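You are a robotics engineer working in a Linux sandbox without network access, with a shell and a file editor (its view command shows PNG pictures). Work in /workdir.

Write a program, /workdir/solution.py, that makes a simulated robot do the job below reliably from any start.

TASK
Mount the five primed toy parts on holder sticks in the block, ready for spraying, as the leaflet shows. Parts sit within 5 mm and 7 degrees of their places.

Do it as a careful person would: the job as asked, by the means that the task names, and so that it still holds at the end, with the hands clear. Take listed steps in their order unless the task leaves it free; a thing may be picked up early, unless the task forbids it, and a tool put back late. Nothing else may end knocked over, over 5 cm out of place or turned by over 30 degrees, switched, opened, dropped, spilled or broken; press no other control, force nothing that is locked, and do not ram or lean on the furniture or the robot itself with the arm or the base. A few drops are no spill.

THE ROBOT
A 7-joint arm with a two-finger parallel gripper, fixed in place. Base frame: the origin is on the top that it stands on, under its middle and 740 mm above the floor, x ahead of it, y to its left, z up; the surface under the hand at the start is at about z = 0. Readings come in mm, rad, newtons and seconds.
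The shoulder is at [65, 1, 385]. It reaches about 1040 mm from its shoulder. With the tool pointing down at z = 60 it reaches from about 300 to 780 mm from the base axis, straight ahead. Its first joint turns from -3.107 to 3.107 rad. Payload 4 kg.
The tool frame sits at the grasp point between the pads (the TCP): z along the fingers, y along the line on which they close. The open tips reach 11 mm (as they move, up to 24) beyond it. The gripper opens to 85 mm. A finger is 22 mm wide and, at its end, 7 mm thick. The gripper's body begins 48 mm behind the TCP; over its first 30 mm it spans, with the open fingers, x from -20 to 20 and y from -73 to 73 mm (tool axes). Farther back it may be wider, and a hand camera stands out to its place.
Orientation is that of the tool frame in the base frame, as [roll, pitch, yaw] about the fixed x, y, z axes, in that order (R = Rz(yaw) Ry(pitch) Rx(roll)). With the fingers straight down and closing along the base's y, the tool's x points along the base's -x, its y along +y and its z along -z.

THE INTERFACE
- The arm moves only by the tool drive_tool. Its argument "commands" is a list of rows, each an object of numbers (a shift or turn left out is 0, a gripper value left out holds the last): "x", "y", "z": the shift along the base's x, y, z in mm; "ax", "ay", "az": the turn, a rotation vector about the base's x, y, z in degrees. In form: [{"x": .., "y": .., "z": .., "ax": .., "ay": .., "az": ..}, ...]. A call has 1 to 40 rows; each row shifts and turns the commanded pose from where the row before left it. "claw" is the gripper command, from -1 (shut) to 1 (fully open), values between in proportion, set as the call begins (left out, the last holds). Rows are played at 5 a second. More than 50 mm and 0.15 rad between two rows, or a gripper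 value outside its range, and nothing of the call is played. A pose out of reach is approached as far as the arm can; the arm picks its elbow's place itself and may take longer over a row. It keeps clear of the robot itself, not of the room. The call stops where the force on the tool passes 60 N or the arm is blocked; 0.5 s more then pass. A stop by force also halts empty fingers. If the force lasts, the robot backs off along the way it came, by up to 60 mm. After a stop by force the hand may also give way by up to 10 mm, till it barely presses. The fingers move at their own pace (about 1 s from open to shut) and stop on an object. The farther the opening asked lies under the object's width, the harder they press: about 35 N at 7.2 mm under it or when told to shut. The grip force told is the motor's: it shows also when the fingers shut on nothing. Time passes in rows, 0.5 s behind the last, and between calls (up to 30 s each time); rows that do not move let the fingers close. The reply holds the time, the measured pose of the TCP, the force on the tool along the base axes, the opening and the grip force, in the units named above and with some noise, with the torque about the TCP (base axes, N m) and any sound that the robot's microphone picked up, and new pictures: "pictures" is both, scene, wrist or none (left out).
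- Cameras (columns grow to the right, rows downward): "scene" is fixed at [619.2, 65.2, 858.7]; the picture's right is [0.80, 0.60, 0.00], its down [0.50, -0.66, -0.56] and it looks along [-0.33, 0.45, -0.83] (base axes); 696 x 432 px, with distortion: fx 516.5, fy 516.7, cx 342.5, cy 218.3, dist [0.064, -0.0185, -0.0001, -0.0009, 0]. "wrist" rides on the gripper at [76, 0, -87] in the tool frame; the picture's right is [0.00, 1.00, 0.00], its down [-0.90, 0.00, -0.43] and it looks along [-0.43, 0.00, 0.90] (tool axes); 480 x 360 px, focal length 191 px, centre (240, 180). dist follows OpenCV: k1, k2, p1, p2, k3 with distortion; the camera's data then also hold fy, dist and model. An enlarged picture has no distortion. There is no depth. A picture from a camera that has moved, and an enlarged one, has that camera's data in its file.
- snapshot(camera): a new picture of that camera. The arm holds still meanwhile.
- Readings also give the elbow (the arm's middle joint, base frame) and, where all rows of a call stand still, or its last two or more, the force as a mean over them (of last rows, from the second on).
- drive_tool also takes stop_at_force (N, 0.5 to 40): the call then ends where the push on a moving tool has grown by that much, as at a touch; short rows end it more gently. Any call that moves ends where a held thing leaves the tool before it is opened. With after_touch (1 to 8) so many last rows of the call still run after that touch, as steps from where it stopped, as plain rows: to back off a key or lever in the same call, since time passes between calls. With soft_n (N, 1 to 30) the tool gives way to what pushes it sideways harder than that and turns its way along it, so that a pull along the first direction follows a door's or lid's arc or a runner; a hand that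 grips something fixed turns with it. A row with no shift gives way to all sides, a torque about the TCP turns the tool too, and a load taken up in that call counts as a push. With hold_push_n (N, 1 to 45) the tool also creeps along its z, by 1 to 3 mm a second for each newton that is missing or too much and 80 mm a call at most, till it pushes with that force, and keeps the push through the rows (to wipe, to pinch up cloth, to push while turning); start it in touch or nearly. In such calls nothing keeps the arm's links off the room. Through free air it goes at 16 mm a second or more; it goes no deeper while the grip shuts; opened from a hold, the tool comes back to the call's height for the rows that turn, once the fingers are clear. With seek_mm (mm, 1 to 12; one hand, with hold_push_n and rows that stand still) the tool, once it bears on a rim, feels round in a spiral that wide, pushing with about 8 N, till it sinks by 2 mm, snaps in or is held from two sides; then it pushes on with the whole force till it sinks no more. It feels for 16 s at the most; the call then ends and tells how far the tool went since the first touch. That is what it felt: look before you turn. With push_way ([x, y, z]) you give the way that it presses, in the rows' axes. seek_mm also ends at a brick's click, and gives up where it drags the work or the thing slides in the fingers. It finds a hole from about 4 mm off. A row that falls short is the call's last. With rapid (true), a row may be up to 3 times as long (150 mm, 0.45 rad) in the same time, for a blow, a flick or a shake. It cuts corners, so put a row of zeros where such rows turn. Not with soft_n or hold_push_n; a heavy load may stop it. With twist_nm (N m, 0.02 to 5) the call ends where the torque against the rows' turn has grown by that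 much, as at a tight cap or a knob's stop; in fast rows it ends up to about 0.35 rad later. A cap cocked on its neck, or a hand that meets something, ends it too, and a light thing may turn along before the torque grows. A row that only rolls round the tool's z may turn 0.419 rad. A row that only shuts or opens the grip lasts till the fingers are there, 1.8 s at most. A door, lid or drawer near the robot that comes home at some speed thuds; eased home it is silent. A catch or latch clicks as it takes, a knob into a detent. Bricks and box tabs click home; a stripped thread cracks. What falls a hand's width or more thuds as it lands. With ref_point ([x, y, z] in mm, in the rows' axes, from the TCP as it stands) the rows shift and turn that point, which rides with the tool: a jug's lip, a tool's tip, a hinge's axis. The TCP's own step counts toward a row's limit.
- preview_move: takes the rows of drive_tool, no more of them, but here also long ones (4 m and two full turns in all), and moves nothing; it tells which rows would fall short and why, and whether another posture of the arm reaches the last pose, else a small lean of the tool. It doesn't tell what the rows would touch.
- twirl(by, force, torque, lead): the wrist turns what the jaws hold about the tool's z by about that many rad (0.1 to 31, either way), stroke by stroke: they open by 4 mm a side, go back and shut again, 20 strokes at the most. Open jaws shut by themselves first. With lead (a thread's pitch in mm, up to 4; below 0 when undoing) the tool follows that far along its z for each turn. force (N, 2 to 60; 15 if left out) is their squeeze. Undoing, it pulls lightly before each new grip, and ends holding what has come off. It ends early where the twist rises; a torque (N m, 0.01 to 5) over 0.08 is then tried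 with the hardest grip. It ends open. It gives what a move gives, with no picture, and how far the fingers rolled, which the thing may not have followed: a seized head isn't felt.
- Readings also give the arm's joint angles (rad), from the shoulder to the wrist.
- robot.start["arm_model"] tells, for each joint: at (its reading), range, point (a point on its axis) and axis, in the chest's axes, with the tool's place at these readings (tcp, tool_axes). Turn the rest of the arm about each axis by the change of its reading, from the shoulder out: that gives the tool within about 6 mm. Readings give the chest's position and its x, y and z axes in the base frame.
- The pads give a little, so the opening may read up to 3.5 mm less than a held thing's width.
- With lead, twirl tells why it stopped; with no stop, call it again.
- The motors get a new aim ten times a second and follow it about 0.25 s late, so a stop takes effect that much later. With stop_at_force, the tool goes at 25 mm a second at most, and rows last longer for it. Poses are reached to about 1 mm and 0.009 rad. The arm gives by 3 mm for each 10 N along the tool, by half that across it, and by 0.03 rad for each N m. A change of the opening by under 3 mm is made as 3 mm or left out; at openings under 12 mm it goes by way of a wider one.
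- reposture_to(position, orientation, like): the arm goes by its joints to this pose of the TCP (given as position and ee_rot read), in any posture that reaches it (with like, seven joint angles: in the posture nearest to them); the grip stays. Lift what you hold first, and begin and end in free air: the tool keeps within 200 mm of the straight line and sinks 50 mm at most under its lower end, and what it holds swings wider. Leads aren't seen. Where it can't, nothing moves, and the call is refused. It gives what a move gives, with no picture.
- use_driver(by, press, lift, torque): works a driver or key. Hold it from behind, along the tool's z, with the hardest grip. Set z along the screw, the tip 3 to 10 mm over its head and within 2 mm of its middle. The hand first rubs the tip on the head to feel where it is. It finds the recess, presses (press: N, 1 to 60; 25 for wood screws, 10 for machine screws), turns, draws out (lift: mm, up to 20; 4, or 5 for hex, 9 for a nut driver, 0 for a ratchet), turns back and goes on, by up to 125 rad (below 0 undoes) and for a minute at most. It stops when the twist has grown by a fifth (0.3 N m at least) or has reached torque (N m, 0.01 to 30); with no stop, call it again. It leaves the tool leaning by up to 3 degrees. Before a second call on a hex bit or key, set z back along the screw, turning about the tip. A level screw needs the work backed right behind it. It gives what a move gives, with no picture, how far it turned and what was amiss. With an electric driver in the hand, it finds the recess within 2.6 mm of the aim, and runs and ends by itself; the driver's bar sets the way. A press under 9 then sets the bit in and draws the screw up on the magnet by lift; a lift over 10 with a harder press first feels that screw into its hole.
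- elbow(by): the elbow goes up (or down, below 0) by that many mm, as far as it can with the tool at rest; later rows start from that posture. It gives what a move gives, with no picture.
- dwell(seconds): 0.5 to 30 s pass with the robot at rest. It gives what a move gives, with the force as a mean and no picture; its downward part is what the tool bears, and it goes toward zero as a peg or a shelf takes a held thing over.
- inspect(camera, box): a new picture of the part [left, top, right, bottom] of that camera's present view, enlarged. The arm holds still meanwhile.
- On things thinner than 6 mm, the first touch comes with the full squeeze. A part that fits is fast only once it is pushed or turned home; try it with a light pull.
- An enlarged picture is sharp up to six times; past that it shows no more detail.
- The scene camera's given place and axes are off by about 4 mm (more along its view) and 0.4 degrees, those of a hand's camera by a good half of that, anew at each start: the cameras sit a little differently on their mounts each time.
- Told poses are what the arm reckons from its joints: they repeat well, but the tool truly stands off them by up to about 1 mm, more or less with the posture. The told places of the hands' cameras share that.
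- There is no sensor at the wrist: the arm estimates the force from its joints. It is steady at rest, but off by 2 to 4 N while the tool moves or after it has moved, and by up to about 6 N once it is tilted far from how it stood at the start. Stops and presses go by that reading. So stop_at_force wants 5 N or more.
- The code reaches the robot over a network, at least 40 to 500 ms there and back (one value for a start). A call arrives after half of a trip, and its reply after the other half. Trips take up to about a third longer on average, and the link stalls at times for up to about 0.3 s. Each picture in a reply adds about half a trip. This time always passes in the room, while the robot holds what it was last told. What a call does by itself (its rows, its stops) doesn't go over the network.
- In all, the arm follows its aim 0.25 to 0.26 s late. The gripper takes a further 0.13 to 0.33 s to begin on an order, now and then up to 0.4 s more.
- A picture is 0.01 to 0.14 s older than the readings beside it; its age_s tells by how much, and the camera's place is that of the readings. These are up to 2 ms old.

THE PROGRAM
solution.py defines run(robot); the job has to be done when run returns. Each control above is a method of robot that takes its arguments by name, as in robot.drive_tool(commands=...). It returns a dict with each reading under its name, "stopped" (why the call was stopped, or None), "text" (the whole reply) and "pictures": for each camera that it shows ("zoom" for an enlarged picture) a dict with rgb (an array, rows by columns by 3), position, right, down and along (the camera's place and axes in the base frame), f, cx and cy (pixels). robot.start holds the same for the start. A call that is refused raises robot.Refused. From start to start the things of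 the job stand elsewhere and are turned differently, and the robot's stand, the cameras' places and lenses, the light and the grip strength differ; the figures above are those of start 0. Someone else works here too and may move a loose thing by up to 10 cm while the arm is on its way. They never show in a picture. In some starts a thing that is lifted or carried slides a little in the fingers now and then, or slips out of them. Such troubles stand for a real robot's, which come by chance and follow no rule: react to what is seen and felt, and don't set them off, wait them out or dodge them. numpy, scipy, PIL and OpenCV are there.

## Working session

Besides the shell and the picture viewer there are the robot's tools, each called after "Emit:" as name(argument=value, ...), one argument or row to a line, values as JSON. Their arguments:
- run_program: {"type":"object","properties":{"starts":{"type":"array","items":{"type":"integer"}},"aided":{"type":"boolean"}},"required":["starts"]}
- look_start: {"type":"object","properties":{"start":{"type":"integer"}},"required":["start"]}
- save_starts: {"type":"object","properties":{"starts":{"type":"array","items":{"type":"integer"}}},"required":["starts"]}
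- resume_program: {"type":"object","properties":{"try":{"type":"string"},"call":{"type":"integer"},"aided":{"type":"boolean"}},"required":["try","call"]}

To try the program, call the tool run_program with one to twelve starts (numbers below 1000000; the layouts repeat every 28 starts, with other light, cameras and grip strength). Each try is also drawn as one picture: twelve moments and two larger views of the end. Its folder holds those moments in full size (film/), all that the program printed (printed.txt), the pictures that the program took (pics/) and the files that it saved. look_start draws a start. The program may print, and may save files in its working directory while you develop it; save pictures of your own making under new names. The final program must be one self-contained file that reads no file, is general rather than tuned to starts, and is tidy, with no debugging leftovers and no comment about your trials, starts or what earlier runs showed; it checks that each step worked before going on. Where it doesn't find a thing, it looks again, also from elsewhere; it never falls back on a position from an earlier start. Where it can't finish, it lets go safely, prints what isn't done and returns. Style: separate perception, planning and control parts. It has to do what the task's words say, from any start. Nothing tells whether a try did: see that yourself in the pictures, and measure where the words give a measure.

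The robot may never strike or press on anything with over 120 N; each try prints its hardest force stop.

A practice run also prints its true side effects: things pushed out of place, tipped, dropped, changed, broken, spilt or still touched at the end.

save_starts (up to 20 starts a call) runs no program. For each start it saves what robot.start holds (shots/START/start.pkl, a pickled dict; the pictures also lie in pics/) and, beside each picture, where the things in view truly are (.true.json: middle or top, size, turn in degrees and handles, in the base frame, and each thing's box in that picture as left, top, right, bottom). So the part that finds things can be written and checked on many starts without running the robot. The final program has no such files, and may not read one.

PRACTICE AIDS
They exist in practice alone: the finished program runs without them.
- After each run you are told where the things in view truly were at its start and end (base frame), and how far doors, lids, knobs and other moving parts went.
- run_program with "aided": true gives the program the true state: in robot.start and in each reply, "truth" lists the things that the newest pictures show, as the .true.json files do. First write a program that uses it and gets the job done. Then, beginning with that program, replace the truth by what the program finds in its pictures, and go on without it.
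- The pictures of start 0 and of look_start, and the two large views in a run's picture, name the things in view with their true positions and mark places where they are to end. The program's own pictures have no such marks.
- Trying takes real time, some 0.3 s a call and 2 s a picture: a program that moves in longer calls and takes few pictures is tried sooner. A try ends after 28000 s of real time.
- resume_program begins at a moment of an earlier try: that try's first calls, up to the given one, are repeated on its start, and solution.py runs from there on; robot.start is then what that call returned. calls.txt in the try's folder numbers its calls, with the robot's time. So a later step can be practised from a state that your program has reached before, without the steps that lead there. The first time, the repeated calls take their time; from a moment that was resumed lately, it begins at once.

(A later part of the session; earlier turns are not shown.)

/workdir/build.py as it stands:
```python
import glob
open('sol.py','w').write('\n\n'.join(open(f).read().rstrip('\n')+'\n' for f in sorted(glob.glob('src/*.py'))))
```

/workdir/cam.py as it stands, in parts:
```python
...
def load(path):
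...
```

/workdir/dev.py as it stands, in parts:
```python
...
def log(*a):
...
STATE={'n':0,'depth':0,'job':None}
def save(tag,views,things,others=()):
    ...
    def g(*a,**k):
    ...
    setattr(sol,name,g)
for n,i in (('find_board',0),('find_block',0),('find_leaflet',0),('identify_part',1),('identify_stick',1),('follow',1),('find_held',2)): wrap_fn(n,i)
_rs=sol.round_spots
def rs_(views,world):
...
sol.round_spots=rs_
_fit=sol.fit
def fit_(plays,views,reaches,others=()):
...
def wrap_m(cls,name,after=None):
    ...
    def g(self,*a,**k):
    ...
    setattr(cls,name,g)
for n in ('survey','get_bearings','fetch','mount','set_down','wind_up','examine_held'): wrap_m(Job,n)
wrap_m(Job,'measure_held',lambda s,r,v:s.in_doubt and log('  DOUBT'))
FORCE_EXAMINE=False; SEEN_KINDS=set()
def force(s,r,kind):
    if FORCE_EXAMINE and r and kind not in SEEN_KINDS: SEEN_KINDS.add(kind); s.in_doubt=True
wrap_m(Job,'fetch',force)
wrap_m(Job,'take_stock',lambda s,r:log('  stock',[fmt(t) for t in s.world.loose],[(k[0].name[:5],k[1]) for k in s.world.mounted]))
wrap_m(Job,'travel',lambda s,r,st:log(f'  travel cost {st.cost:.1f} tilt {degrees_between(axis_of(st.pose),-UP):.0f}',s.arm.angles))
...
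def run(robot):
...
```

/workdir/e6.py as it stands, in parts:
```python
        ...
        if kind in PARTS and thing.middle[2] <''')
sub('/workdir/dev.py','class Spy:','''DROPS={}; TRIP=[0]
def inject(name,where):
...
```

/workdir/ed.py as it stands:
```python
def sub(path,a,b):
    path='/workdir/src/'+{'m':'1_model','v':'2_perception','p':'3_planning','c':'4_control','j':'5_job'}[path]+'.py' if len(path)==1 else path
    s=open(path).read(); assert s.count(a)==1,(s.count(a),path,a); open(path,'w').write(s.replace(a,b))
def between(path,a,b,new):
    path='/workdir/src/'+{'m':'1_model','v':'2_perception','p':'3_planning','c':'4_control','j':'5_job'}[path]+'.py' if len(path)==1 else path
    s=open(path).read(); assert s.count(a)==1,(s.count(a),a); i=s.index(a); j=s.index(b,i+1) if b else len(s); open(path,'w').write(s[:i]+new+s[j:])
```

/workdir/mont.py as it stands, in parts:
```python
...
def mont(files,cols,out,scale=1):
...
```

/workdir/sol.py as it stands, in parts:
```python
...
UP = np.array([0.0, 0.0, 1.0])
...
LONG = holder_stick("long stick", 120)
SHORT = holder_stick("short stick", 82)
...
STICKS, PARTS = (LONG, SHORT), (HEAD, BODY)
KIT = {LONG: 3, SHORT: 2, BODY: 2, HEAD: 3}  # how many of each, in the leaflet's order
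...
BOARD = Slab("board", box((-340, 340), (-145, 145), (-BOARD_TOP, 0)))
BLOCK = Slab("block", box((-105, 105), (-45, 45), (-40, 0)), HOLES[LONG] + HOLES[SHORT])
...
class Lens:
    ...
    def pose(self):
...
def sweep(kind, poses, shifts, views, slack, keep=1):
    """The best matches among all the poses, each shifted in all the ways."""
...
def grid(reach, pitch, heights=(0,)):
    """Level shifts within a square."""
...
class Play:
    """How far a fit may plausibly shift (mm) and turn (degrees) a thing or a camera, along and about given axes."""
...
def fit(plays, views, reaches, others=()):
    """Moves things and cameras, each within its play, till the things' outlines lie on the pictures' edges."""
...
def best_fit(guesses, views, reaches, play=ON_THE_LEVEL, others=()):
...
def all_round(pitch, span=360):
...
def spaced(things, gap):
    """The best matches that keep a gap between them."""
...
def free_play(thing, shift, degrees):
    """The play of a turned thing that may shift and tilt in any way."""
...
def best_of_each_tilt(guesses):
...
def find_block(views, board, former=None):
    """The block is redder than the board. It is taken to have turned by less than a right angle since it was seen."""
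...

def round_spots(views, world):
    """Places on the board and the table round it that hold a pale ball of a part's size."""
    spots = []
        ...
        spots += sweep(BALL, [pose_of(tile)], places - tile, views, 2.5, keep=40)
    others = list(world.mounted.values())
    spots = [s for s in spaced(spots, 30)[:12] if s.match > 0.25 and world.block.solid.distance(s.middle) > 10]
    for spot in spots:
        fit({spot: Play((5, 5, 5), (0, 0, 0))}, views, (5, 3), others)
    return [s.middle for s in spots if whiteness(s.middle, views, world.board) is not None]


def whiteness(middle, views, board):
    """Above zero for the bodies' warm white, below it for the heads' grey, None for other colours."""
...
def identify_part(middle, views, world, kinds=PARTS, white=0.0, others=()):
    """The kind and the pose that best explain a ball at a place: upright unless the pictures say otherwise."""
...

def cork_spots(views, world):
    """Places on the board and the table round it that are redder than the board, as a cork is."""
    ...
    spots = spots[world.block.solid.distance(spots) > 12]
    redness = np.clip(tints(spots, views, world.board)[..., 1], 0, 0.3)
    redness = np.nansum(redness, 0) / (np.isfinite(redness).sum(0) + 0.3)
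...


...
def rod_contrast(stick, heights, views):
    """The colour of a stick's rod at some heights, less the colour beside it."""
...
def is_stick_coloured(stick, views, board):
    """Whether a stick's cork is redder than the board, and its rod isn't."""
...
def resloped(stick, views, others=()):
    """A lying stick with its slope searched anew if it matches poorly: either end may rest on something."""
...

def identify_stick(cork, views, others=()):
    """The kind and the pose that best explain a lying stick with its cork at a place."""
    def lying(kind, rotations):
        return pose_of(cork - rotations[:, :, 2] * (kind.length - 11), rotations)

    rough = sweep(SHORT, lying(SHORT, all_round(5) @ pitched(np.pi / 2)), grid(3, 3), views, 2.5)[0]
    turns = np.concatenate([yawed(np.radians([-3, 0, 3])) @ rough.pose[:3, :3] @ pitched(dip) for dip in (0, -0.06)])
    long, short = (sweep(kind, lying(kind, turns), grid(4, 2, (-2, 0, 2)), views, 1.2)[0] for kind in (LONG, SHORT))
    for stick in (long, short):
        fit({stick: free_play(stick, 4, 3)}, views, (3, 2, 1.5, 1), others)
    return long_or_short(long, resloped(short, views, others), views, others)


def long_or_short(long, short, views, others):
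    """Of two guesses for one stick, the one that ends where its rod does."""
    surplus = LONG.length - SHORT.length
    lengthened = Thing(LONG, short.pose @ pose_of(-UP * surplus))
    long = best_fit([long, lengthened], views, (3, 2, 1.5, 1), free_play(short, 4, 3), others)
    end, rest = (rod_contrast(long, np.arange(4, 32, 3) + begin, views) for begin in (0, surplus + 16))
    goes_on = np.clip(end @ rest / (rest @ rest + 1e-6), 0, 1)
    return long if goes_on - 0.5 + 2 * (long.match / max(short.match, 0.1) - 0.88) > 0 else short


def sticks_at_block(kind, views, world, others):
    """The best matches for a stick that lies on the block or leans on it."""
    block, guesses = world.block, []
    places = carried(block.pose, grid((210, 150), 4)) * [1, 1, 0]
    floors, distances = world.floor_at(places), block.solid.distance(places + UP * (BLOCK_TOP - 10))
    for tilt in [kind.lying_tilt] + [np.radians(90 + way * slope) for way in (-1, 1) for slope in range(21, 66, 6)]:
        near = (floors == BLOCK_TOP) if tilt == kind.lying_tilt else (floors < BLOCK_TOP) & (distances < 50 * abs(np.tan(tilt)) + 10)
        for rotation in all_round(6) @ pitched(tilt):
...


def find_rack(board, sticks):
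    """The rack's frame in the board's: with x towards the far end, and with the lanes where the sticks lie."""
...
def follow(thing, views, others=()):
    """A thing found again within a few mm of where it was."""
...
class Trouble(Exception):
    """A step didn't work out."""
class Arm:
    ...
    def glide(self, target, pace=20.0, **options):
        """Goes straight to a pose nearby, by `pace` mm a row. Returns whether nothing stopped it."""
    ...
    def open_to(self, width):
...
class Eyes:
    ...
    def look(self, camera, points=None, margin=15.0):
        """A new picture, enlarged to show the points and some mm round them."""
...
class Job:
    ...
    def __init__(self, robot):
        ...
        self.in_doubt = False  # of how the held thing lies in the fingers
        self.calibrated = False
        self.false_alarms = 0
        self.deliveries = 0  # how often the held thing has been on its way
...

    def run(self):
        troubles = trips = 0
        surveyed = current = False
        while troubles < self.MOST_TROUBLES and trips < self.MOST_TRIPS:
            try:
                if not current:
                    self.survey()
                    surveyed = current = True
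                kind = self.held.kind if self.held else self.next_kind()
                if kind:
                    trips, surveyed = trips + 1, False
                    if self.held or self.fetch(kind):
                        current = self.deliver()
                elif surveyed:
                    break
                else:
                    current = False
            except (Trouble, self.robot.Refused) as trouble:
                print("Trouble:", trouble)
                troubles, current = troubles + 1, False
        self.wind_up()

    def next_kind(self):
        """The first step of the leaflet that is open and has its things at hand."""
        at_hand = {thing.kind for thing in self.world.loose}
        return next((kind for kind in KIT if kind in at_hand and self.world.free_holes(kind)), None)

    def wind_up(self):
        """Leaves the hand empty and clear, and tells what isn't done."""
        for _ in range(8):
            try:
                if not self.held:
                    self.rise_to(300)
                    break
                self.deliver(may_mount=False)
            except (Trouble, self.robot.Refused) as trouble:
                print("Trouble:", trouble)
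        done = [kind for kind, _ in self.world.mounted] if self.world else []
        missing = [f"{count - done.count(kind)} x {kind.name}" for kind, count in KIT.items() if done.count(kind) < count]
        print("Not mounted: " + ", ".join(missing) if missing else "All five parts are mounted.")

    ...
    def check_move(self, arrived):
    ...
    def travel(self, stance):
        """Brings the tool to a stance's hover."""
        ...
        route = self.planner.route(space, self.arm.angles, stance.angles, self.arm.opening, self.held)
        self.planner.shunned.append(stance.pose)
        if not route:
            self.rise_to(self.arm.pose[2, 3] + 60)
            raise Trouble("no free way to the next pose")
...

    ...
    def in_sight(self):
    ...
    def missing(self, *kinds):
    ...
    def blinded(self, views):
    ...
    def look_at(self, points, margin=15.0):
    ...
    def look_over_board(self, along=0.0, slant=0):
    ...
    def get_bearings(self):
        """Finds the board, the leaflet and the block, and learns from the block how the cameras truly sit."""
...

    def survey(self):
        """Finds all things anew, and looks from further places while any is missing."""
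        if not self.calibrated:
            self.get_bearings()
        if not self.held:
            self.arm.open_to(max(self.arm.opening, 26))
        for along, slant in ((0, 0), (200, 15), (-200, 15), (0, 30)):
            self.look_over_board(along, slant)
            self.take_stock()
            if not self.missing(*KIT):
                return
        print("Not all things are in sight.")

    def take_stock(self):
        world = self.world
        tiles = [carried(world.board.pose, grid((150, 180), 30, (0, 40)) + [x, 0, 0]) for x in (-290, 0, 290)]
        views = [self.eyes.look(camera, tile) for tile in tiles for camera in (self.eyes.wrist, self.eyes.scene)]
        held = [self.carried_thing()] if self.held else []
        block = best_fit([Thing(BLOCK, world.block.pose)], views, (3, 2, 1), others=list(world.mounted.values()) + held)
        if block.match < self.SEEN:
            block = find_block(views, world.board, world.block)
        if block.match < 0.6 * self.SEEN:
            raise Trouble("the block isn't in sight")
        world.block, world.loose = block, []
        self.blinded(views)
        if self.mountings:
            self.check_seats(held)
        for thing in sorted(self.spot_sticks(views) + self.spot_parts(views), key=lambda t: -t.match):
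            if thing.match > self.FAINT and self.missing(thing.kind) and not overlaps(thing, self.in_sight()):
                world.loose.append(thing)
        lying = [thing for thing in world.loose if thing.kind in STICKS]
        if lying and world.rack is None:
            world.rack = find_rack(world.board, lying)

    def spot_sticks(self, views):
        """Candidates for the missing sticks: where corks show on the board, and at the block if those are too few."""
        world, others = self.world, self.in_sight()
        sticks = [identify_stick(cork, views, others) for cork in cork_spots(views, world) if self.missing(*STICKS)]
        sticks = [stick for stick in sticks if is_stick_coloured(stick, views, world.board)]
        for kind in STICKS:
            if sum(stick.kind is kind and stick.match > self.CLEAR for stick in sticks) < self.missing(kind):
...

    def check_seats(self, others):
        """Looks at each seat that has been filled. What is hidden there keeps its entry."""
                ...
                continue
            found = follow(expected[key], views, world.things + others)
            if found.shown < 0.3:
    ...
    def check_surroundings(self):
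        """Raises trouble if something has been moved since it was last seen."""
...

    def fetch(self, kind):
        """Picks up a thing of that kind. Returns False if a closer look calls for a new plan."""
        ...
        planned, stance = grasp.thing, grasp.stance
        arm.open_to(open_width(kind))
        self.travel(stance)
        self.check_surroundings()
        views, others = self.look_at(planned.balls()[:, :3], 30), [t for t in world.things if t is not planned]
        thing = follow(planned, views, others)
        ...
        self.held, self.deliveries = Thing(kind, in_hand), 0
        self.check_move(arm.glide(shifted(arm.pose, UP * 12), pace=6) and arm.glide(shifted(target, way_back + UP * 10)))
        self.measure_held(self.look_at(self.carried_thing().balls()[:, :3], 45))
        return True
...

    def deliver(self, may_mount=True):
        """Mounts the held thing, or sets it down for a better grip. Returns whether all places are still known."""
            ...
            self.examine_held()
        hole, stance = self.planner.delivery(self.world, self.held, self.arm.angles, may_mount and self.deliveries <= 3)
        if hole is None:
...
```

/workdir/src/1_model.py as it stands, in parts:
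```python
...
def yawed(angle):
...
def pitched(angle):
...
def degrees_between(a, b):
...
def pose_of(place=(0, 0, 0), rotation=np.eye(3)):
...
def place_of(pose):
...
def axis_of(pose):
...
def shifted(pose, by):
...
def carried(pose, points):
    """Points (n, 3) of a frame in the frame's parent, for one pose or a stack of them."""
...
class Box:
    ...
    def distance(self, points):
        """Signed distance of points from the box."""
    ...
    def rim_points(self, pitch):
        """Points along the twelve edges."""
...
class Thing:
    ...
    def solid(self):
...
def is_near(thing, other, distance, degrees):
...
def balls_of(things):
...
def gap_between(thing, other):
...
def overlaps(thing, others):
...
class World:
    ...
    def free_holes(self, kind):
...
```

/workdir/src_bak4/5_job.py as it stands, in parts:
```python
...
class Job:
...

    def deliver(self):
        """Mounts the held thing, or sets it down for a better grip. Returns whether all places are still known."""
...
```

View /workdir/shots/20/pics/000_scene.png

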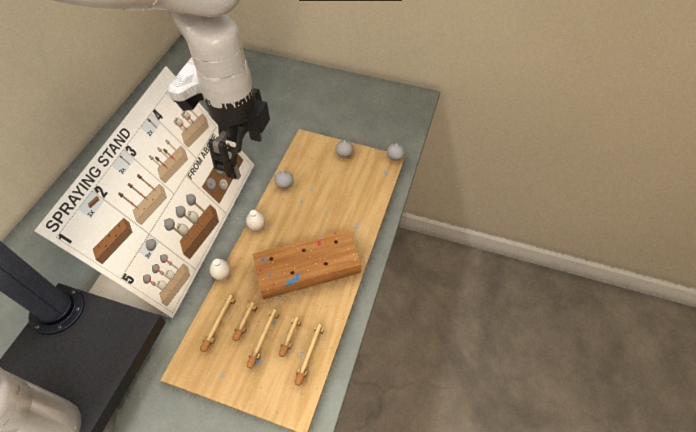

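```bash
cd /workdir; cat > e3.py <<'EOF'
from ed import *
# --- perception
between('v',"def cork_spots(views, world):","    redness = np.clip(",'''def cork_spots(views, world, known):
    """Places on the board and the table round it that are redder than the board, as a cork is, and not yet explained."""
    spots = carried(world.board.pose, grid((560, 240), 3))
    spots[:, 2] = world.floor_at(spots) + 11
    spots = spots[world.block.solid.distance(spots) > 12]
    for ball in balls_of(known):
        spots = spots[np.linalg.norm(spots - ball[:3], axis=1) > ball[3] + 3]
''')
between('v',"def identify_stick(cork","def sticks_at_block",'''def identify_stick(cork, views, others=()):
    """A lying stick with its cork at a place, taken as a long and as a short one, each with a bonus if it fits better."""
    def lying(kind, rotations):
        return pose_of(cork - rotations[:, :, 2] * (kind.length - 11), rotations)

    def fitted(guesses):
        guesses = best_of_each_tilt(guesses)[:6]
        best_fit(guesses, views, (3, 2, 1.5, 1), free_play(guesses[0], 4, 3), others)
        return max(guesses, key=lambda guess: guess.match - overlaps(guess, others))

    rough = sweep(SHORT, lying(SHORT, all_round(5) @ pitched(np.pi / 2)), grid(3, 3), views, 2.5)[0]
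    turns = np.concatenate([yawed(np.radians([-3, 0, 3])) @ rough.pose[:3, :3] @ pitched(dip) for dip in (0, -0.06)])
    long, short = (fitted(sweep(kind, lying(kind, turns), grid(4, 2, (-2, 0, 2)), views, 1.2)) for kind in STICKS)
    if short.match < 0.38 or overlaps(short, others):
        turns = np.concatenate([all_round(5) @ pitched(np.radians(tilt)) for tilt in range(72, 109, 9)])
        short = fitted([short] + sweep(SHORT, lying(SHORT, turns), grid(8, 4, range(-4, 17, 5)), views, 2, keep=30))
    short = resloped(short, views, others)
    long = fitted([long, Thing(LONG, short.pose @ pose_of(UP * (SHORT.length - LONG.length)))])
    bonus = 0.3 * longness(long, short, views)
    return [(long, bonus), (short, -bonus)]


def longness(long, short, views):
    """Of two guesses for one stick: above zero if its rod goes on to the long one's end, else below."""
    end, rest = (rod_contrast(long, np.arange(4, 32, 3) + begin, views) for begin in (0, LONG.length - SHORT.length + 16))
    goes_on = np.clip(end @ rest / (rest @ rest + 1e-6), 0, 1)
    return np.clip(goes_on - 0.5 + 2 * (long.match / max(short.match, 0.1) - 0.88), -0.7, 0.7)


''')
# --- job
between('j',"    def run(self):","    def wind_up",'''    def run(self):
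        troubles = trips = 0
        surveyed = current = False
        while troubles < self.MOST_TROUBLES and trips < self.MOST_TRIPS:
            try:
                if not current:
                    self.survey()
                    surveyed = current = True
                if self.held or self.open_steps():
                    trips, surveyed = trips + 1, False
                    if self.held or self.fetch(self.next_grasp()):
                        current = self.deliver()
                elif surveyed:
                    break
                else:
                    current = False
            except (Trouble, self.robot.Refused) as trouble:
                print("Trouble:", trouble)
                troubles, current = troubles + 1, False
        self.wind_up()

    def open_steps(self):
        """The kinds that wait to be mounted and are at hand, in the leaflet's order."""
        at_hand = {thing.kind for thing in self.world.loose}
        return [kind for kind in KIT if kind in at_hand and self.world.free_holes(kind)]

    def next_grasp(self):
        """A grasp on a thing for the first open step or, if none is free, on a thing that lies in the way of one."""
        world = self.world
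        for kind in self.open_steps():
            wanted = [thing for thing in world.loose if thing.kind is kind]
            in_the_way = [thing for thing in world.loose
                          if thing.kind is not kind and min(gap_between(thing, other) for other in wanted) < 25]
            for things, self.is_due in ((wanted, True), (in_the_way, False)):
                grasp = self.planner.choose_grasp(world, things, self.arm.angles, self.is_due)
                if grasp:
                    return grasp
        raise Trouble("none of the things that are left can be gripped")

''')
sub('j',"                self.deliver(may_mount=False)\n","                self.is_due = False\n                self.deliver()\n")
sub('j',"    def deliver(self, may_mount=True):","    def deliver(self):")
sub('j',"may_mount and self.deliveries <= 3)","self.is_due and self.deliveries <= 3)")
sub('j',"        self.calibrated = False\n","""        self.is_due = True  # whether the held thing is to be mounted, and not only to be put aside
        self.calibrated = False
        self.lost = 0  # how many things the last search didn't find
        self.phantoms = []  # finds that a closer look didn't bear out
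""")
between('j',"    def survey(self):","    def check_seats",'''    def survey(self):
        """Finds all things anew, and looks from further places while any is missing."""
        if not self.calibrated:
            self.get_bearings()
        if not self.held:
            self.arm.open_to(max(self.arm.opening, 26))
        for along, slant in ((0, 0), (200, 15), (-200, 15), (0, 30)):
            self.look_over_board(along, slant)
            self.take_stock(again=slant > 0)
            if self.missing(*KIT) <= self.lost:
                break
        self.lost = self.missing(*KIT)
        if self.lost:
            print("Not all things are in sight.")

    def take_stock(self, again):
        """Checks what was known, then looks for the rest. Looking again, it keeps hidden finds and takes fainter ones."""
        world = self.world
        tiles = [carried(world.board.pose, grid((150, 180), 30, (0, 40)) + [x, 0, 0]) for x in (-290, 0, 290)]
        views = [self.eyes.look(camera, tile) for tile in tiles for camera in (self.eyes.wrist, self.eyes.scene)]
        self.refind_slabs(views)
        former, world.loose = world.loose, []
        self.blinded(views)
        if self.mountings:
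            self.check_seats()
        for thing in former:
            found = follow(thing, views, former + self.in_sight())
            if found.shown > 0.5 and is_near(found, thing, 4, 6):
                self.admit([found], views, self.FAINT if again else self.SEEN)
            elif again and found.shown <= 0.5:
                self.admit([thing], [], self.FAINT)
        self.admit(self.spot_sticks(views) + self.spot_parts(views), views, self.FAINT if again else self.SEEN)
        for kind in STICKS:
            if again and self.missing(kind):
                close = self.look_at(world.block.solid.rim_points(300), 100)
                self.admit(sticks_at_block(kind, close, world, self.in_sight()), close, self.SEEN)
        lying = [thing for thing in world.loose if thing.kind in STICKS]
        if lying and world.rack is None:
            world.rack = find_rack(world.board, lying)

    def refind_slabs(self, views):
        """Follows the board, which slides under a light push, and finds the block wherever it has got to."""
        world = self.world
        board = best_fit([Thing(BOARD, world.board.pose)], views, (8, 4, 2, 1), others=self.in_sight())
        if board.match > self.SEEN:
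            world.board = board
        block = best_fit([Thing(BLOCK, world.block.pose)], views, (3, 2, 1), others=self.in_sight())
        if block.match < self.SEEN:
            block = find_block(views, world.board, world.block)
        if block.match < 0.6 * self.SEEN:
            raise Trouble("the block isn't in sight")
        world.block = block

    def admit(self, finds, views, least):
        """Enters finds as loose things, as far as they match well enough and the kit has things left for them."""
        for thing in finds:
            is_phantom = any(other.kind is thing.kind and is_near(thing, other, 6, 10) for other in self.phantoms)
            if (thing.match > (self.CLEAR if is_phantom else least) and self.missing(thing.kind)
                    and not overlaps(thing, self.in_sight())
                    and (thing.kind in PARTS or not views or is_stick_coloured(thing, views, self.world.board))):
                self.world.loose.append(thing)

    def spot_sticks(self, views):
        """Candidates for the missing sticks, the likeliest first."""
        others = self.in_sight()
        corks = cork_spots(views, self.world, others) if self.missing(*STICKS) else []
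        guesses = [guess for cork in corks for guess in identify_stick(cork, views, others)]
        return [stick for stick, _ in sorted(guesses, key=lambda guess: -guess[0].match - guess[1])]

    def spot_parts(self, views):
        """Candidates for the missing parts, the likeliest first."""
        world, others, parts = self.world, self.in_sight(), []
        kinds = [kind for kind in PARTS if self.missing(kind)]
        for middle in round_spots(views, world, others) if kinds else []:
            if sum(part.match > self.CLEAR for part in parts) >= self.missing(*PARTS):
                break
            close = self.blinded([self.eyes.look(self.eyes.scene, middle[None], 45)]) + views
            parts.append(identify_part(middle, close, world, kinds, whiteness(middle, views, world.board), others))
        return sorted(parts, key=lambda part: -part.match)

''')
sub('j',"    def check_seats(self, others):","    def check_seats(self):")
sub('j',"follow(expected[key], views, world.things + others)","follow(expected[key], views, self.in_sight())")
sub('v',"def round_spots(views, world):\n    \"\"\"Places on the board and the table round it that hold a pale ball of a part's size.\"\"\"",
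 "def round_spots(views, world, known):\n    \"\"\"Places on the board and the table round it that hold a pale ball of a part's size, and aren't yet explained.\"\"\"")
sub('v','''    others = list(world.mounted.values())
    spots = [s for s in spaced(spots, 30)[:12] if s.match > 0.25 and world.block.solid.distance(s.middle) > 10]
    for spot in spots:
        fit({spot: Play((5, 5, 5), (0, 0, 0))}, views, (5, 3), others)
''','''    spots = [s for s in spots if all(np.linalg.norm(s.middle - t.middle) > 25 for t in known if t.kind in PARTS)]
    spots = [s for s in spaced(spots, 30)[:12] if s.match > 0.25 and world.block.solid.distance(s.middle) > 10]
    for spot in spots:
        fit({spot: Play((5, 5, 5), (0, 0, 0))}, views, (5, 3), known)
''')
between('j',"    def fetch(self, kind):","        self.travel(stance)\n        self.check_surroundings()\n        views, others",'''    def fetch(self, grasp):
        """Picks a thing up. Returns False if a closer look calls for a new plan."""
        world, arm = self.world, self.arm
        planned, stance, kind = grasp.thing, grasp.stance, grasp.thing.kind
        arm.open_to(grasp.opening)
''')
sub('j','''            self.planner.shunned.append(stance.pose)
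            raise Trouble(f"the {kind.name} isn't where it was")''','''            self.planner.shunned.append(stance.pose)
            self.phantoms.append(planned)
            raise Trouble(f"the {kind.name} isn't where it was")''')
sub('j',"            arm.open_to(open_width(kind))\n            arm.glide(shifted(arm.pose, way_back))","            arm.open_to(max(grasp.opening, opening + 6))\n            arm.glide(shifted(arm.pose, way_back))")
sub('j',"        self.check_move(arm.glide(shifted(arm.pose, UP * 12), pace=6) and arm.glide(shifted(target, way_back + UP * 10)))\n",
"""        self.check_move(arm.glide(shifted(arm.pose, UP * 12), pace=6))
        self.check_move(arm.glide(shifted(arm.pose, self.planner.lift_off(world, self.held, arm.angles, way_back))))
""")
# --- dev
sub('/workdir/dev.py',"('identify_stick',1),","")
between('/workdir/dev.py',"_rs=sol.round_spots","_fit=sol.fit",'''_is=sol.identify_stick
def is_(cork,views,others=()):
    r=_is(cork,views,others); log('    stick',cork.round(0),fmt(r[0][0]),fmt(r[1][0]),f'bonus {r[0][1]:.2f}'); return r
sol.identify_stick=is_
_rf=Job.refind_slabs
def rf_(self,views):
    b0=self.world.board; _rf(self,views); STATE['n']+=1; STATE['views']=views
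    log('  board',(self.world.board.middle-b0.middle).round(1),f'{self.world.board.match:.2f}',f'o{STATE["n"]:03d}_stock.pkl')
    pickle.dump(dict(views=[pack(v) for v in views],world=pack_world(self.world)),open(f'o{STATE["n"]:03d}_stock.pkl','wb'))
Job.refind_slabs=rf_
''')
sub('/workdir/dev.py',"wrap_m(Job,'take_stock',lambda s,r:log('  stock',[fmt(t) for t in s.world.loose],[(k[0].name[:5],k[1]) for k in s.world.mounted]))",
"wrap_m(Job,'take_stock',lambda s,r,again:log('  stock',[fmt(t) for t in s.world.loose],[(k[0].name[:5],k[1]) for k in s.world.mounted],save('found',STATE['views'],s.world.things)))\nwrap_m(Job,'next_grasp',lambda s,g:log('fetch',fmt(g.thing),'open',g.opening,'due',s.is_due,'held',place_of(g.held.pose).round(0),axis_of(g.held.pose).round(2)))")
sub('/workdir/dev.py',"'get_bearings','fetch','mount'","'get_bearings','mount'")
sub('/workdir/dev.py',"def force(s,r,kind):\n","def force(s,r,g):\n    kind=g.thing.kind\n")
EOF
python3 e3.py && python3 build.py; cat > t16.py <<'EOF'
import sys,time
from viz import *
def fmt(x): return f'{x.kind.name[:5]}@{x.middle.round(0)}t{degrees_between(axis_of(x.pose),UP):.0f}m{x.match:.2f}s{x.shown:.1f}'
class J(Job):
    def __init__(s,w): s.world=w; s.held=None; s.phantoms=[]
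for p in sys.argv[1:]:
    d=pickle.load(open(p,'rb')); views=[unpack(v) for v in d['views']]; w=unpack_world(d['world']); w.loose=[]; j=J(w); t0=time.time()
    b=best_fit([Thing(BOARD,w.board.pose)],views,(8,4,2,1)); print(p,'board',(b.middle-w.board.middle).round(1),round(b.match,2),round(b.shown,2),'missing',[j.missing(k) for k in STICKS])
    j.blinded(views)
    for c in cork_spots(views,w,j.in_sight()):
        r=identify_stick(c,views,j.in_sight()); print('  ',c.round(0),fmt(r[0][0]),fmt(r[1][0]),round(r[0][1],2),is_stick_coloured(r[1][0],views,w.board),f'{time.time()-t0:.0f}s')
    j.admit(j.spot_sticks(views),views,0.3); print('  =>',[fmt(t) for t in w.loose])
mont([draw(v,w.loose) for v in views],3,'my/b.png')
EOF
export OMP_NUM_THREADS=1; (python3 t16.py runs/027_start2/o095_stock.pkl runs/027_start2/o106_stock.pkl > o1.txt 2>&1 &); python3 t16.py runs/027_start2/o120_stock.pkl runs/027_start2/o132_stock.pkl; sleep 8; cat o1.txt; ls runs/027_start2/; 
```

```text
runs/027_start2/o120_stock.pkl board [-0.2  0.1  0. ] 0.72 3.24 missing [3, 2]
   [384. 244.  23.] long @[385. 282.  24.]t88m0.41s4.7 short@[385. 282.  24.]t89m0.48s5.0 -0.16 True 2s
   [420. 666.  23.] long @[410. 634.  28.]t106m0.44s3.5 short@[411. 634.  28.]t107m0.38s4.0 0.21 True 10s
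   [480. 240.  23.] long @[482. 278.  25.]t90m0.30s5.1 short@[482. 278.  25.]t90m0.42s4.9 -0.2 True 13s
   [650. 644.  11.] long @[652. 607.  36.]t100m0.50s1.5 short@[652. 606.  35.]t100m0.36s1.6 0.21 False 19s
   [368. 229.  23.] long @[372. 266.   9.]t73m0.18s4.3 short@[373. 267.  10.]t74m0.20s4.6 -0.13 True 27s
   [650. 668.  11.] long @[657. 618.  48.]t101m0.54s1.5 short@[656. 618.  46.]t100m0.40s1.4 0.21 False 32s
   [536. 228.  23.] long @[533. 253.  42.]t101m0.07s4.2 short@[533. 253.  42.]t100m0.12s4.0 -0.21 False 41s
  => ['long @[410. 634.  28.]t106m0.44s3.5', 'short@[385. 282.  24.]t89m0.48s5.0', 'short@[482. 278.  25.]t90m0.42s4.9']
runs/027_start2/o132_stock.pkl board [-0.2  0.3  0. ] 0.66 3.08 missing [3, 2]
   [480. 240.  23.] long @[481. 280.  24.]t91m0.28s4.2 short@[481. 280.  24.]t90m0.38s4.0 -0.21 True 7s
   [387. 244.  23.] long @[386. 282.  25.]t90m0.31s3.7 short@[386. 282.  25.]t90m0.40s4.0 -0.19 True 10s
   [420. 669.  23.] long @[413. 635.  33.]t111m0.52s4.0 short@[413. 635.  32.]t109m0.46s4.0 0.21 True 15s
   [368. 230.  23.] long @[375. 267.  12.]t91m0.50s3.7 short@[375. 267.  12.]t91m0.48s3.9 0.05 True 22s
  => ['long @[413. 635.  33.]t111m0.52s4.0', 'short@[481. 280.  24.]t90m0.38s4.0', 'short@[386. 282.  25.]t90m0.40s4.0', 'long @[375. 267.  12.]t91m0.50s3.7']
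runs/027_start2/o095_stock.pkl board [-0.4  0.1  0. ] 0.73 3.14 missing [3, 2]
   [420. 666.  23.] long @[413. 635.  33.]t112m0.49s4.0 short@[413. 635.  32.]t110m0.40s4.0 0.21 True 9s
   [384. 244.  23.] long @[386. 281.  25.]t90m0.39s3.7 short@[385. 281.  25.]t90m0.44s4.0 -0.15 True 10s
   [480. 240.  23.] long @[481. 277.  24.]t89m0.31s4.1 short@[481. 277.  24.]t89m0.44s4.0 -0.21 True 12s
   [368. 229.  23.] long @[372. 269.  21.]t90m0.36s3.8 short@[371. 270.  19.]t85m0.35s4.0 -0.04 True 20s
   [438. 316.  23.] long @[450. 360.  25.]t90m0.18s4.1 short@[450. 360.  24.]t91m0.10s4.1 0.21 False 28s
  => ['long @[413. 635.  33.]t112m0.49s4.0', 'short@[481. 277.  24.]t89m0.44s4.0', 'short@[385. 281.  25.]t90m0.44s4.0', 'long @[372. 269.  21.]t90m0.36s3.8']
runs/027_start2/o106_stock.pkl board [-0.5  0.   0. ] 0.69 3.43 missing [3, 2]
   [420. 666.  23.] long @[413. 635.  33.]t111m0.47s5.0 short@[413. 635.  32.]t110m0.35s5.0 0.21 True 8s
   [384. 244.  23.] long @[386. 281.  25.]t90m0.36s3.5 short@[385. 281.  25.]t90m0.44s4.0 -0.19 True 10s
   [480. 240.  23.] long @[482. 277.  25.]t91m0.30s4.1 short@[482. 278.  24.]t90m0.43s4.0 -0.21 True 11s
   [368. 229.  23.] long @[372. 269.  16.]t80m0.41s3.4 short@[371. 269.  20.]t87m0.41s4.0 -0.01 True 14s
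  => ['long @[413. 635.  33.]t111m0.47s5.0', 'short@[482. 278.  24.]t90m0.43s4.0', 'short@[385. 281.  25.]t90m0.44s4.0', 'long @[372. 269.  16.]t80m0.41s3.4']
calls.txt
film
film.png
log.txt
o001_find_board.jpg
o002_joint.jpg
o003_find_leaflet.jpg
o003_find_leaflet.pkl
o004_find_block.jpg
o004_find_block.pkl
o005_joint.jpg
o006_joint.jpg
o007_identify_stick.jpg
o008_identify_stick.jpg
o009_identify_stick.jpg
o010_identify_stick.jpg
o011_identify_stick.jpg
o012_identify_stick.jpg
o013_stock.pkl
o014_identify_part.jpg
o015_identify_part.jpg
o016_identify_part.jpg
o017_identify_part.jpg
o018_identify_part.jpg
o019_follow.jpg
o020_find_held.jpg
o020_find_held.pkl
o021_identify_stick.jpg
o022_identify_stick.jpg
o023_identify_stick.jpg
o024_identify_stick.jpg
o025_identify_stick.jpg
o026_identify_stick.jpg
o027_stock.pkl
o028_identify_part.jpg
o029_identify_part.jpg
o030_identify_part.jpg
o031_identify_part.jpg
o032_identify_part.jpg
o033_follow.jpg
o034_identify_stick.jpg
o035_identify_stick.jpg
o036_identify_stick.jpg
o037_identify_stick.jpg
o038_identify_stick.jpg
o039_at_block.jpg
o040_stock.pkl
o041_identify_part.jpg
o042_identify_part.jpg
o043_identify_part.jpg
o044_identify_part.jpg
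o045_identify_part.jpg
o046_identify_stick.jpg
o047_identify_stick.jpg
o048_identify_stick.jpg
o049_identify_stick.jpg
o050_identify_stick.jpg
o051_identify_stick.jpg
o052_identify_stick.jpg
o053_at_block.jpg
o054_stock.pkl
o055_identify_part.jpg
o056_identify_part.jpg
o057_identify_part.jpg
o058_identify_part.jpg
o059_identify_part.jpg
o060_identify_stick.jpg
o061_identify_stick.jpg
o062_identify_stick.jpg
o063_identify_stick.jpg
o064_identify_stick.jpg
o065_identify_stick.jpg
o066_identify_stick.jpg
o067_at_block.jpg
o068_at_block.jpg
o069_stock.pkl
o070_identify_part.jpg
o071_identify_part.jpg
o072_identify_part.jpg
o073_identify_part.jpg
o074_identify_part.jpg
o075_identify_stick.jpg
o076_identify_stick.jpg
o077_identify_stick.jpg
o078_identify_stick.jpg
o079_at_block.jpg
o080_at_block.jpg
o081_stock.pkl
o082_identify_part.jpg
o083_identify_part.jpg
o084_identify_part.jpg
o085_identify_part.jpg
o086_identify_part.jpg
o087_follow.jpg
o088_find_held.jpg
o088_find_held.pkl
o089_identify_stick.jpg
o090_identify_stick.jpg
o091_identify_stick.jpg
o092_identify_stick.jpg
o093_identify_stick.jpg
o094_at_block.jpg
o095_stock.pkl
o096_identify_part.jpg
o097_identify_part.jpg
o098_identify_part.jpg
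o099_identify_part.jpg
o100_identify_part.jpg
o101_identify_stick.jpg
o102_identify_stick.jpg
o103_identify_stick.jpg
o104_identify_stick.jpg
o105_at_block.jpg
o106_stock.pkl
o107_identify_part.jpg
o108_identify_part.jpg
o109_identify_part.jpg
o110_identify_part.jpg
o111_identify_part.jpg
o112_identify_stick.jpg
o113_identify_stick.jpg
o114_identify_stick.jpg
o115_identify_stick.jpg
o116_identify_stick.jpg
o117_identify_stick.jpg
o118_identify_stick.jpg
o119_at_block.jpg
o120_stock.pkl
o121_identify_part.jpg
o122_identify_part.jpg
o123_identify_part.jpg
o124_identify_part.jpg
o125_identify_part.jpg
o126_identify_stick.jpg
o127_identify_stick.jpg
o128_identify_stick.jpg
o129_identify_stick.jpg
o130_at_block.jpg
o131_at_block.jpg
o132_stock.pkl
o133_identify_part.jpg
o134_identify_part.jpg
o135_identify_part.jpg
o136_identify_part.jpg
o137_identify_part.jpg
o138_follow.jpg
o139_find_held.jpg
o139_find_held.pkl
o140_find_held.jpg
o140_find_held.pkl
o141_identify_stick.jpg
o142_identify_stick.jpg
o143_identify_stick.jpg
o144_identify_stick.jpg
o145_identify_stick.jpg
o146_at_block.jpg
o147_stock.pkl
o148_identify_part.jpg
o149_identify_part.jpg
o150_identify_part.jpg
o151_identify_part.jpg
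o152_identify_part.jpg
o153_identify_stick.jpg
o154_identify_stick.jpg
o155_identify_stick.jpg
o156_identify_stick.jpg
o157_identify_stick.jpg
o158_identify_stick.jpg
o159_at_block.jpg
o160_stock.pkl
o161_identify_part.jpg
o162_identify_part.jpg
o163_identify_part.jpg
o164_identify_part.jpg
o165_identify_part.jpg
o166_identify_stick.jpg
o167_identify_stick.jpg
o168_identify_stick.jpg
o169_identify_stick.jpg
o170_identify_stick.jpg
o171_identify_stick.jpg
o172_identify_stick.jpg
o173_identify_stick.jpg
o174_at_block.jpg
o175_at_block.jpg
o176_stock.pkl
o177_identify_part.jpg
o178_identify_part.jpg
o179_identify_part.jpg
o180_identify_part.jpg
o181_identify_part.jpg
o182_identify_stick.jpg
o183_identify_stick.jpg
o184_identify_stick.jpg
o185_identify_stick.jpg
o186_at_block.jpg
o187_at_block.jpg
o188_stock.pkl
o189_identify_part.jpg
o190_identify_part.jpg
o191_identify_part.jpg
o192_identify_part.jpg
o193_identify_part.jpg
o194_follow.jpg
o195_find_held.jpg
o195_find_held.pkl
o196_find_held.jpg
o196_find_held.pkl
o197_joint.jpg
o198_find_held.jpg
o198_find_held.pkl
o199_joint.jpg
o200_find_held.jpg
o200_find_held.pkl
o201_follow.jpg
o202_follow.jpg
o203_identify_stick.jpg
o204_identify_stick.jpg
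o205_identify_stick.jpg
o206_at_block.jpg
o207_stock.pkl
o208_identify_part.jpg
o209_identify_part.jpg
o210_identify_part.jpg
o211_identify_part.jpg
o212_identify_part.jpg
o213_follow.jpg
o214_identify_stick.jpg
o215_identify_stick.jpg
o216_identify_stick.jpg
o217_identify_stick.jpg
o218_identify_stick.jpg
o219_identify_stick.jpg
o220_at_block.jpg
o221_stock.pkl
o222_identify_part.jpg
o223_identify_part.jpg
o224_identify_part.jpg
o225_identify_part.jpg
o226_identify_part.jpg
o227_follow.jpg
o228_identify_stick.jpg
o229_identify_stick.jpg
o230_identify_stick.jpg
o231_identify_stick.jpg
o232_identify_stick.jpg
o233_identify_stick.jpg
o234_identify_stick.jpg
o235_at_block.jpg
o236_at_block.jpg
o237_stock.pkl
o238_identify_part.jpg
o239_identify_part.jpg
o240_identify_part.jpg
o241_identify_part.jpg
o242_identify_part.jpg
o243_follow.jpg
o244_identify_stick.jpg
o245_identify_stick.jpg
o246_identify_stick.jpg
o247_identify_stick.jpg
o248_identify_stick.jpg
o249_at_block.jpg
o250_at_block.jpg
o251_stock.pkl
o252_identify_part.jpg
o253_identify_part.jpg
o254_identify_part.jpg
o255_identify_part.jpg
o256_identify_part.jpg
o257_follow.jpg
o258_identify_stick.jpg
o259_identify_stick.jpg
o260_identify_stick.jpg
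o261_identify_stick.jpg
o262_at_block.jpg
o263_stock.pkl
o264_identify_part.jpg
o265_identify_part.jpg
o266_identify_part.jpg
o267_identify_part.jpg
o268_identify_part.jpg
o269_follow.jpg
o270_identify_stick.jpg
o271_identify_stick.jpg
o272_identify_stick.jpg
o273_identify_stick.jpg
o274_identify_stick.jpg
o275_identify_stick.jpg
o276_at_block.jpg
o277_stock.pkl
o278_identify_part.jpg
o279_identify_part.jpg
o280_identify_part.jpg
o281_identify_part.jpg
o282_identify_part.jpg
o283_follow.jpg
o284_identify_stick.jpg
o285_identify_stick.jpg
o286_identify_stick.jpg
o287_identify_stick.jpg
o288_identify_stick.jpg
o289_identify_stick.jpg
o290_identify_stick.jpg
o291_identify_stick.jpg
o292_at_block.jpg
o293_at_block.jpg
o294_stock.pkl
o295_identify_part.jpg
o296_identify_part.jpg
o297_identify_part.jpg
o298_identify_part.jpg
o299_identify_part.jpg
o300_follow.jpg
o301_identify_stick.jpg
o302_identify_stick.jpg
o303_identify_stick.jpg
o304_identify_stick.jpg
o305_identify_stick.jpg
o306_identify_stick.jpg
o307_at_block.jpg
o308_at_block.jpg
o309_stock.pkl
o310_identify_part.jpg
o311_identify_part.jpg
o312_identify_part.jpg
o313_identify_part.jpg
o314_identify_part.jpg
o315_follow.jpg
o316_identify_stick.jpg
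o317_identify_stick.jpg
o318_identify_stick.jpg
o319_identify_stick.jpg
o320_at_block.jpg
o321_stock.pkl
o322_identify_part.jpg
o323_identify_part.jpg
o324_identify_part.jpg
o325_identify_part.jpg
o326_identify_part.jpg
o327_follow.jpg
o328_identify_stick.jpg
o329_identify_stick.jpg
o330_identify_stick.jpg
o331_identify_stick.jpg
o332_identify_stick.jpg
o333_identify_stick.jpg
o334_at_block.jpg
o335_stock.pkl
o336_identify_part.jpg
o337_identify_part.jpg
o338_identify_part.jpg
o339_identify_part.jpg
o340_identify_part.jpg
o341_follow.jpg
o342_identify_stick.jpg
o343_identify_stick.jpg
o344_identify_stick.jpg
o345_identify_stick.jpg
o346_identify_stick.jpg
o347_identify_stick.jpg
o348_identify_stick.jpg
o349_at_block.jpg
o350_at_block.jpg
o351_stock.pkl
o352_identify_part.jpg
o353_identify_part.jpg
o354_identify_part.jpg
o355_identify_part.jpg
o356_identify_part.jpg
o357_follow.jpg
o358_identify_stick.jpg
o359_identify_stick.jpg
o360_identify_stick.jpg
o361_identify_stick.jpg
o362_at_block.jpg
o363_at_block.jpg
o364_stock.pkl
o365_identify_part.jpg
o366_identify_part.jpg
o367_identify_part.jpg
o368_identify_part.jpg
o369_identify_part.jpg
o370_follow.jpg
o371_identify_stick.jpg
o372_identify_stick.jpg
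o373_identify_stick.jpg
o374_identify_stick.jpg
o375_identify_stick.jpg
o376_at_block.jpg
o377_stock.pkl
o378_identify_part.jpg
o379_identify_part.jpg
o380_identify_part.jpg
o381_identify_part.jpg
o382_identify_part.jpg
o383_follow.jpg
o384_identify_stick.jpg
o385_identify_stick.jpg
o386_identify_stick.jpg
o387_identify_stick.jpg
o388_identify_stick.jpg
o389_identify_stick.jpg
o390_identify_stick.jpg
o391_at_block.jpg
o392_stock.pkl
o393_identify_part.jpg
o394_identify_part.jpg
o395_identify_part.jpg
o396_identify_part.jpg
o397_identify_part.jpg
o398_follow.jpg
o399_identify_stick.jpg
o400_identify_stick.jpg
o401_identify_stick.jpg
o402_identify_stick.jpg
o403_identify_stick.jpg
o404_identify_stick.jpg
o405_identify_stick.jpg
o406_at_block.jpg
o407_stock.pkl
o408_identify_part.jpg
o409_identify_part.jpg
o410_identify_part.jpg
o411_identify_part.jpg
o412_identify_part.jpg
o413_follow.jpg
o414_identify_stick.jpg
o415_identify_stick.jpg
o416_identify_stick.jpg
o417_identify_stick.jpg
o418_identify_stick.jpg
o419_at_block.jpg
o420_at_block.jpg
o421_stock.pkl
o422_identify_part.jpg
o423_identify_part.jpg
o424_identify_part.jpg
o425_identify_part.jpg
o426_identify_part.jpg
o427_follow.jpg
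o428_identify_stick.jpg
o429_identify_stick.jpg
o430_identify_stick.jpg
o431_at_block.jpg
o432_stock.pkl
o433_identify_part.jpg
o434_identify_part.jpg
o435_identify_part.jpg
o436_identify_part.jpg
o437_identify_part.jpg
o438_follow.jpg
o439_identify_stick.jpg
o440_identify_stick.jpg
o441_identify_stick.jpg
o442_identify_stick.jpg
o443_identify_stick.jpg
o444_identify_stick.jpg
o445_at_block.jpg
o446_stock.pkl
o447_identify_part.jpg
o448_identify_part.jpg
o449_identify_part.jpg
o450_identify_part.jpg
o451_identify_part.jpg
o452_follow.jpg
o453_identify_stick.jpg
o454_identify_stick.jpg
o455_identify_stick.jpg
o456_identify_stick.jpg
o457_identify_stick.jpg
o458_at_block.jpg
o459_stock.pkl
o460_identify_part.jpg
o461_identify_part.jpg
o462_identify_part.jpg
o463_identify_part.jpg
o464_identify_part.jpg
o465_follow.jpg
o466_identify_stick.jpg
o467_identify_stick.jpg
o468_identify_stick.jpg
o469_identify_stick.jpg
o470_identify_stick.jpg
o471_at_block.jpg
o472_at_block.jpg
o473_stock.pkl
o474_identify_part.jpg
o475_identify_part.jpg
o476_identify_part.jpg
o477_identify_part.jpg
o478_identify_part.jpg
o479_follow.jpg
o480_identify_stick.jpg
o481_identify_stick.jpg
o482_identify_stick.jpg
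o483_identify_stick.jpg
o484_at_block.jpg
o485_at_block.jpg
o486_stock.pkl
o487_identify_part.jpg
o488_identify_part.jpg
o489_identify_part.jpg
o490_identify_part.jpg
o491_identify_part.jpg
o492_follow.jpg
o493_identify_stick.jpg
o494_identify_stick.jpg
o495_identify_stick.jpg
o496_identify_stick.jpg
o497_identify_stick.jpg
o498_at_block.jpg
o499_stock.pkl
o500_identify_part.jpg
o501_identify_part.jpg
o502_identify_part.jpg
o503_identify_part.jpg
o504_identify_part.jpg
o505_follow.jpg
o506_identify_stick.jpg
o507_identify_stick.jpg
o508_identify_stick.jpg
o509_identify_stick.jpg
o510_identify_stick.jpg
o511_at_block.jpg
o512_stock.pkl
o513_identify_part.jpg
o514_identify_part.jpg
o515_identify_part.jpg
o516_identify_part.jpg
o517_identify_part.jpg
o518_follow.jpg
o519_identify_stick.jpg
o520_identify_stick.jpg
o521_identify_stick.jpg
o522_identify_stick.jpg
o523_identify_stick.jpg
o524_at_block.jpg
o525_stock.pkl
o526_identify_part.jpg
o527_identify_part.jpg
o528_identify_part.jpg
o529_identify_part.jpg
o530_identify_part.jpg
o531_follow.jpg
o532_identify_stick.jpg
o533_identify_stick.jpg
o534_identify_stick.jpg
o535_identify_stick.jpg
o536_at_block.jpg
o537_stock.pkl
o538_identify_part.jpg
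o539_identify_part.jpg
o540_identify_part.jpg
o541_identify_part.jpg
o542_identify_part.jpg
o543_follow.jpg
o544_identify_stick.jpg
o545_identify_stick.jpg
o546_identify_stick.jpg
o547_identify_stick.jpg
o548_identify_stick.jpg
o549_at_block.jpg
o550_stock.pkl
o551_identify_part.jpg
o552_identify_part.jpg
o553_identify_part.jpg
o554_identify_part.jpg
o555_identify_part.jpg
o556_follow.jpg
o557_identify_stick.jpg
o558_identify_stick.jpg
o559_identify_stick.jpg
o560_identify_stick.jpg
o561_identify_stick.jpg
o562_identify_stick.jpg
o563_identify_stick.jpg
o564_identify_stick.jpg
o565_at_block.jpg
o566_stock.pkl
o567_identify_part.jpg
o568_identify_part.jpg
o569_identify_part.jpg
o570_identify_part.jpg
o571_identify_part.jpg
o572_follow.jpg
o573_identify_stick.jpg
o574_identify_stick.jpg
o575_identify_stick.jpg
o576_identify_stick.jpg
o577_identify_stick.jpg
o578_at_block.jpg
o579_at_block.jpg
o580_stock.pkl
o581_identify_part.jpg
o582_identify_part.jpg
o583_identify_part.jpg
o584_identify_part.jpg
o585_identify_part.jpg
o586_follow.jpg
o587_find_held.jpg
o587_find_held.pkl
o588_find_held.jpg
o588_find_held.pkl
o589_joint.jpg
o590_find_held.jpg
o590_find_held.pkl
o591_joint.jpg
o592_find_held.jpg
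o592_find_held.pkl
o593_follow.jpg
o594_follow.jpg
o595_follow.jpg
o596_follow.jpg
o597_identify_stick.jpg
o598_identify_stick.jpg
o599_identify_stick.jpg
o600_at_block.jpg
o601_stock.pkl
o602_identify_part.jpg
o603_identify_part.jpg
o604_identify_part.jpg
o605_identify_part.jpg
o606_identify_part.jpg
o607_follow.jpg
o608_follow.jpg
o609_identify_stick.jpg
o610_identify_stick.jpg
o611_identify_stick.jpg
o612_identify_stick.jpg
o613_at_block.jpg
o614_stock.pkl
o615_identify_part.jpg
o616_identify_part.jpg
o617_identify_part.jpg
o618_identify_part.jpg
o619_identify_part.jpg
o620_follow.jpg
o621_follow.jpg
o622_identify_stick.jpg
o623_identify_stick.jpg
o624_identify_stick.jpg
o625_identify_stick.jpg
o626_identify_stick.jpg
o627_at_block.jpg
o628_stock.pkl
o629_identify_part.jpg
o630_identify_part.jpg
o631_identify_part.jpg
o632_identify_part.jpg
o633_identify_part.jpg
o634_follow.jpg
o635_follow.jpg
o636_identify_stick.jpg
o637_identify_stick.jpg
o638_identify_stick.jpg
o639_identify_stick.jpg
o640_identify_stick.jpg
o641_at_block.jpg
o642_stock.pkl
o643_identify_part.jpg
o644_identify_part.jpg
o645_identify_part.jpg
o646_identify_part.jpg
o647_identify_part.jpg
pics
printed.txt
solution.py
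```

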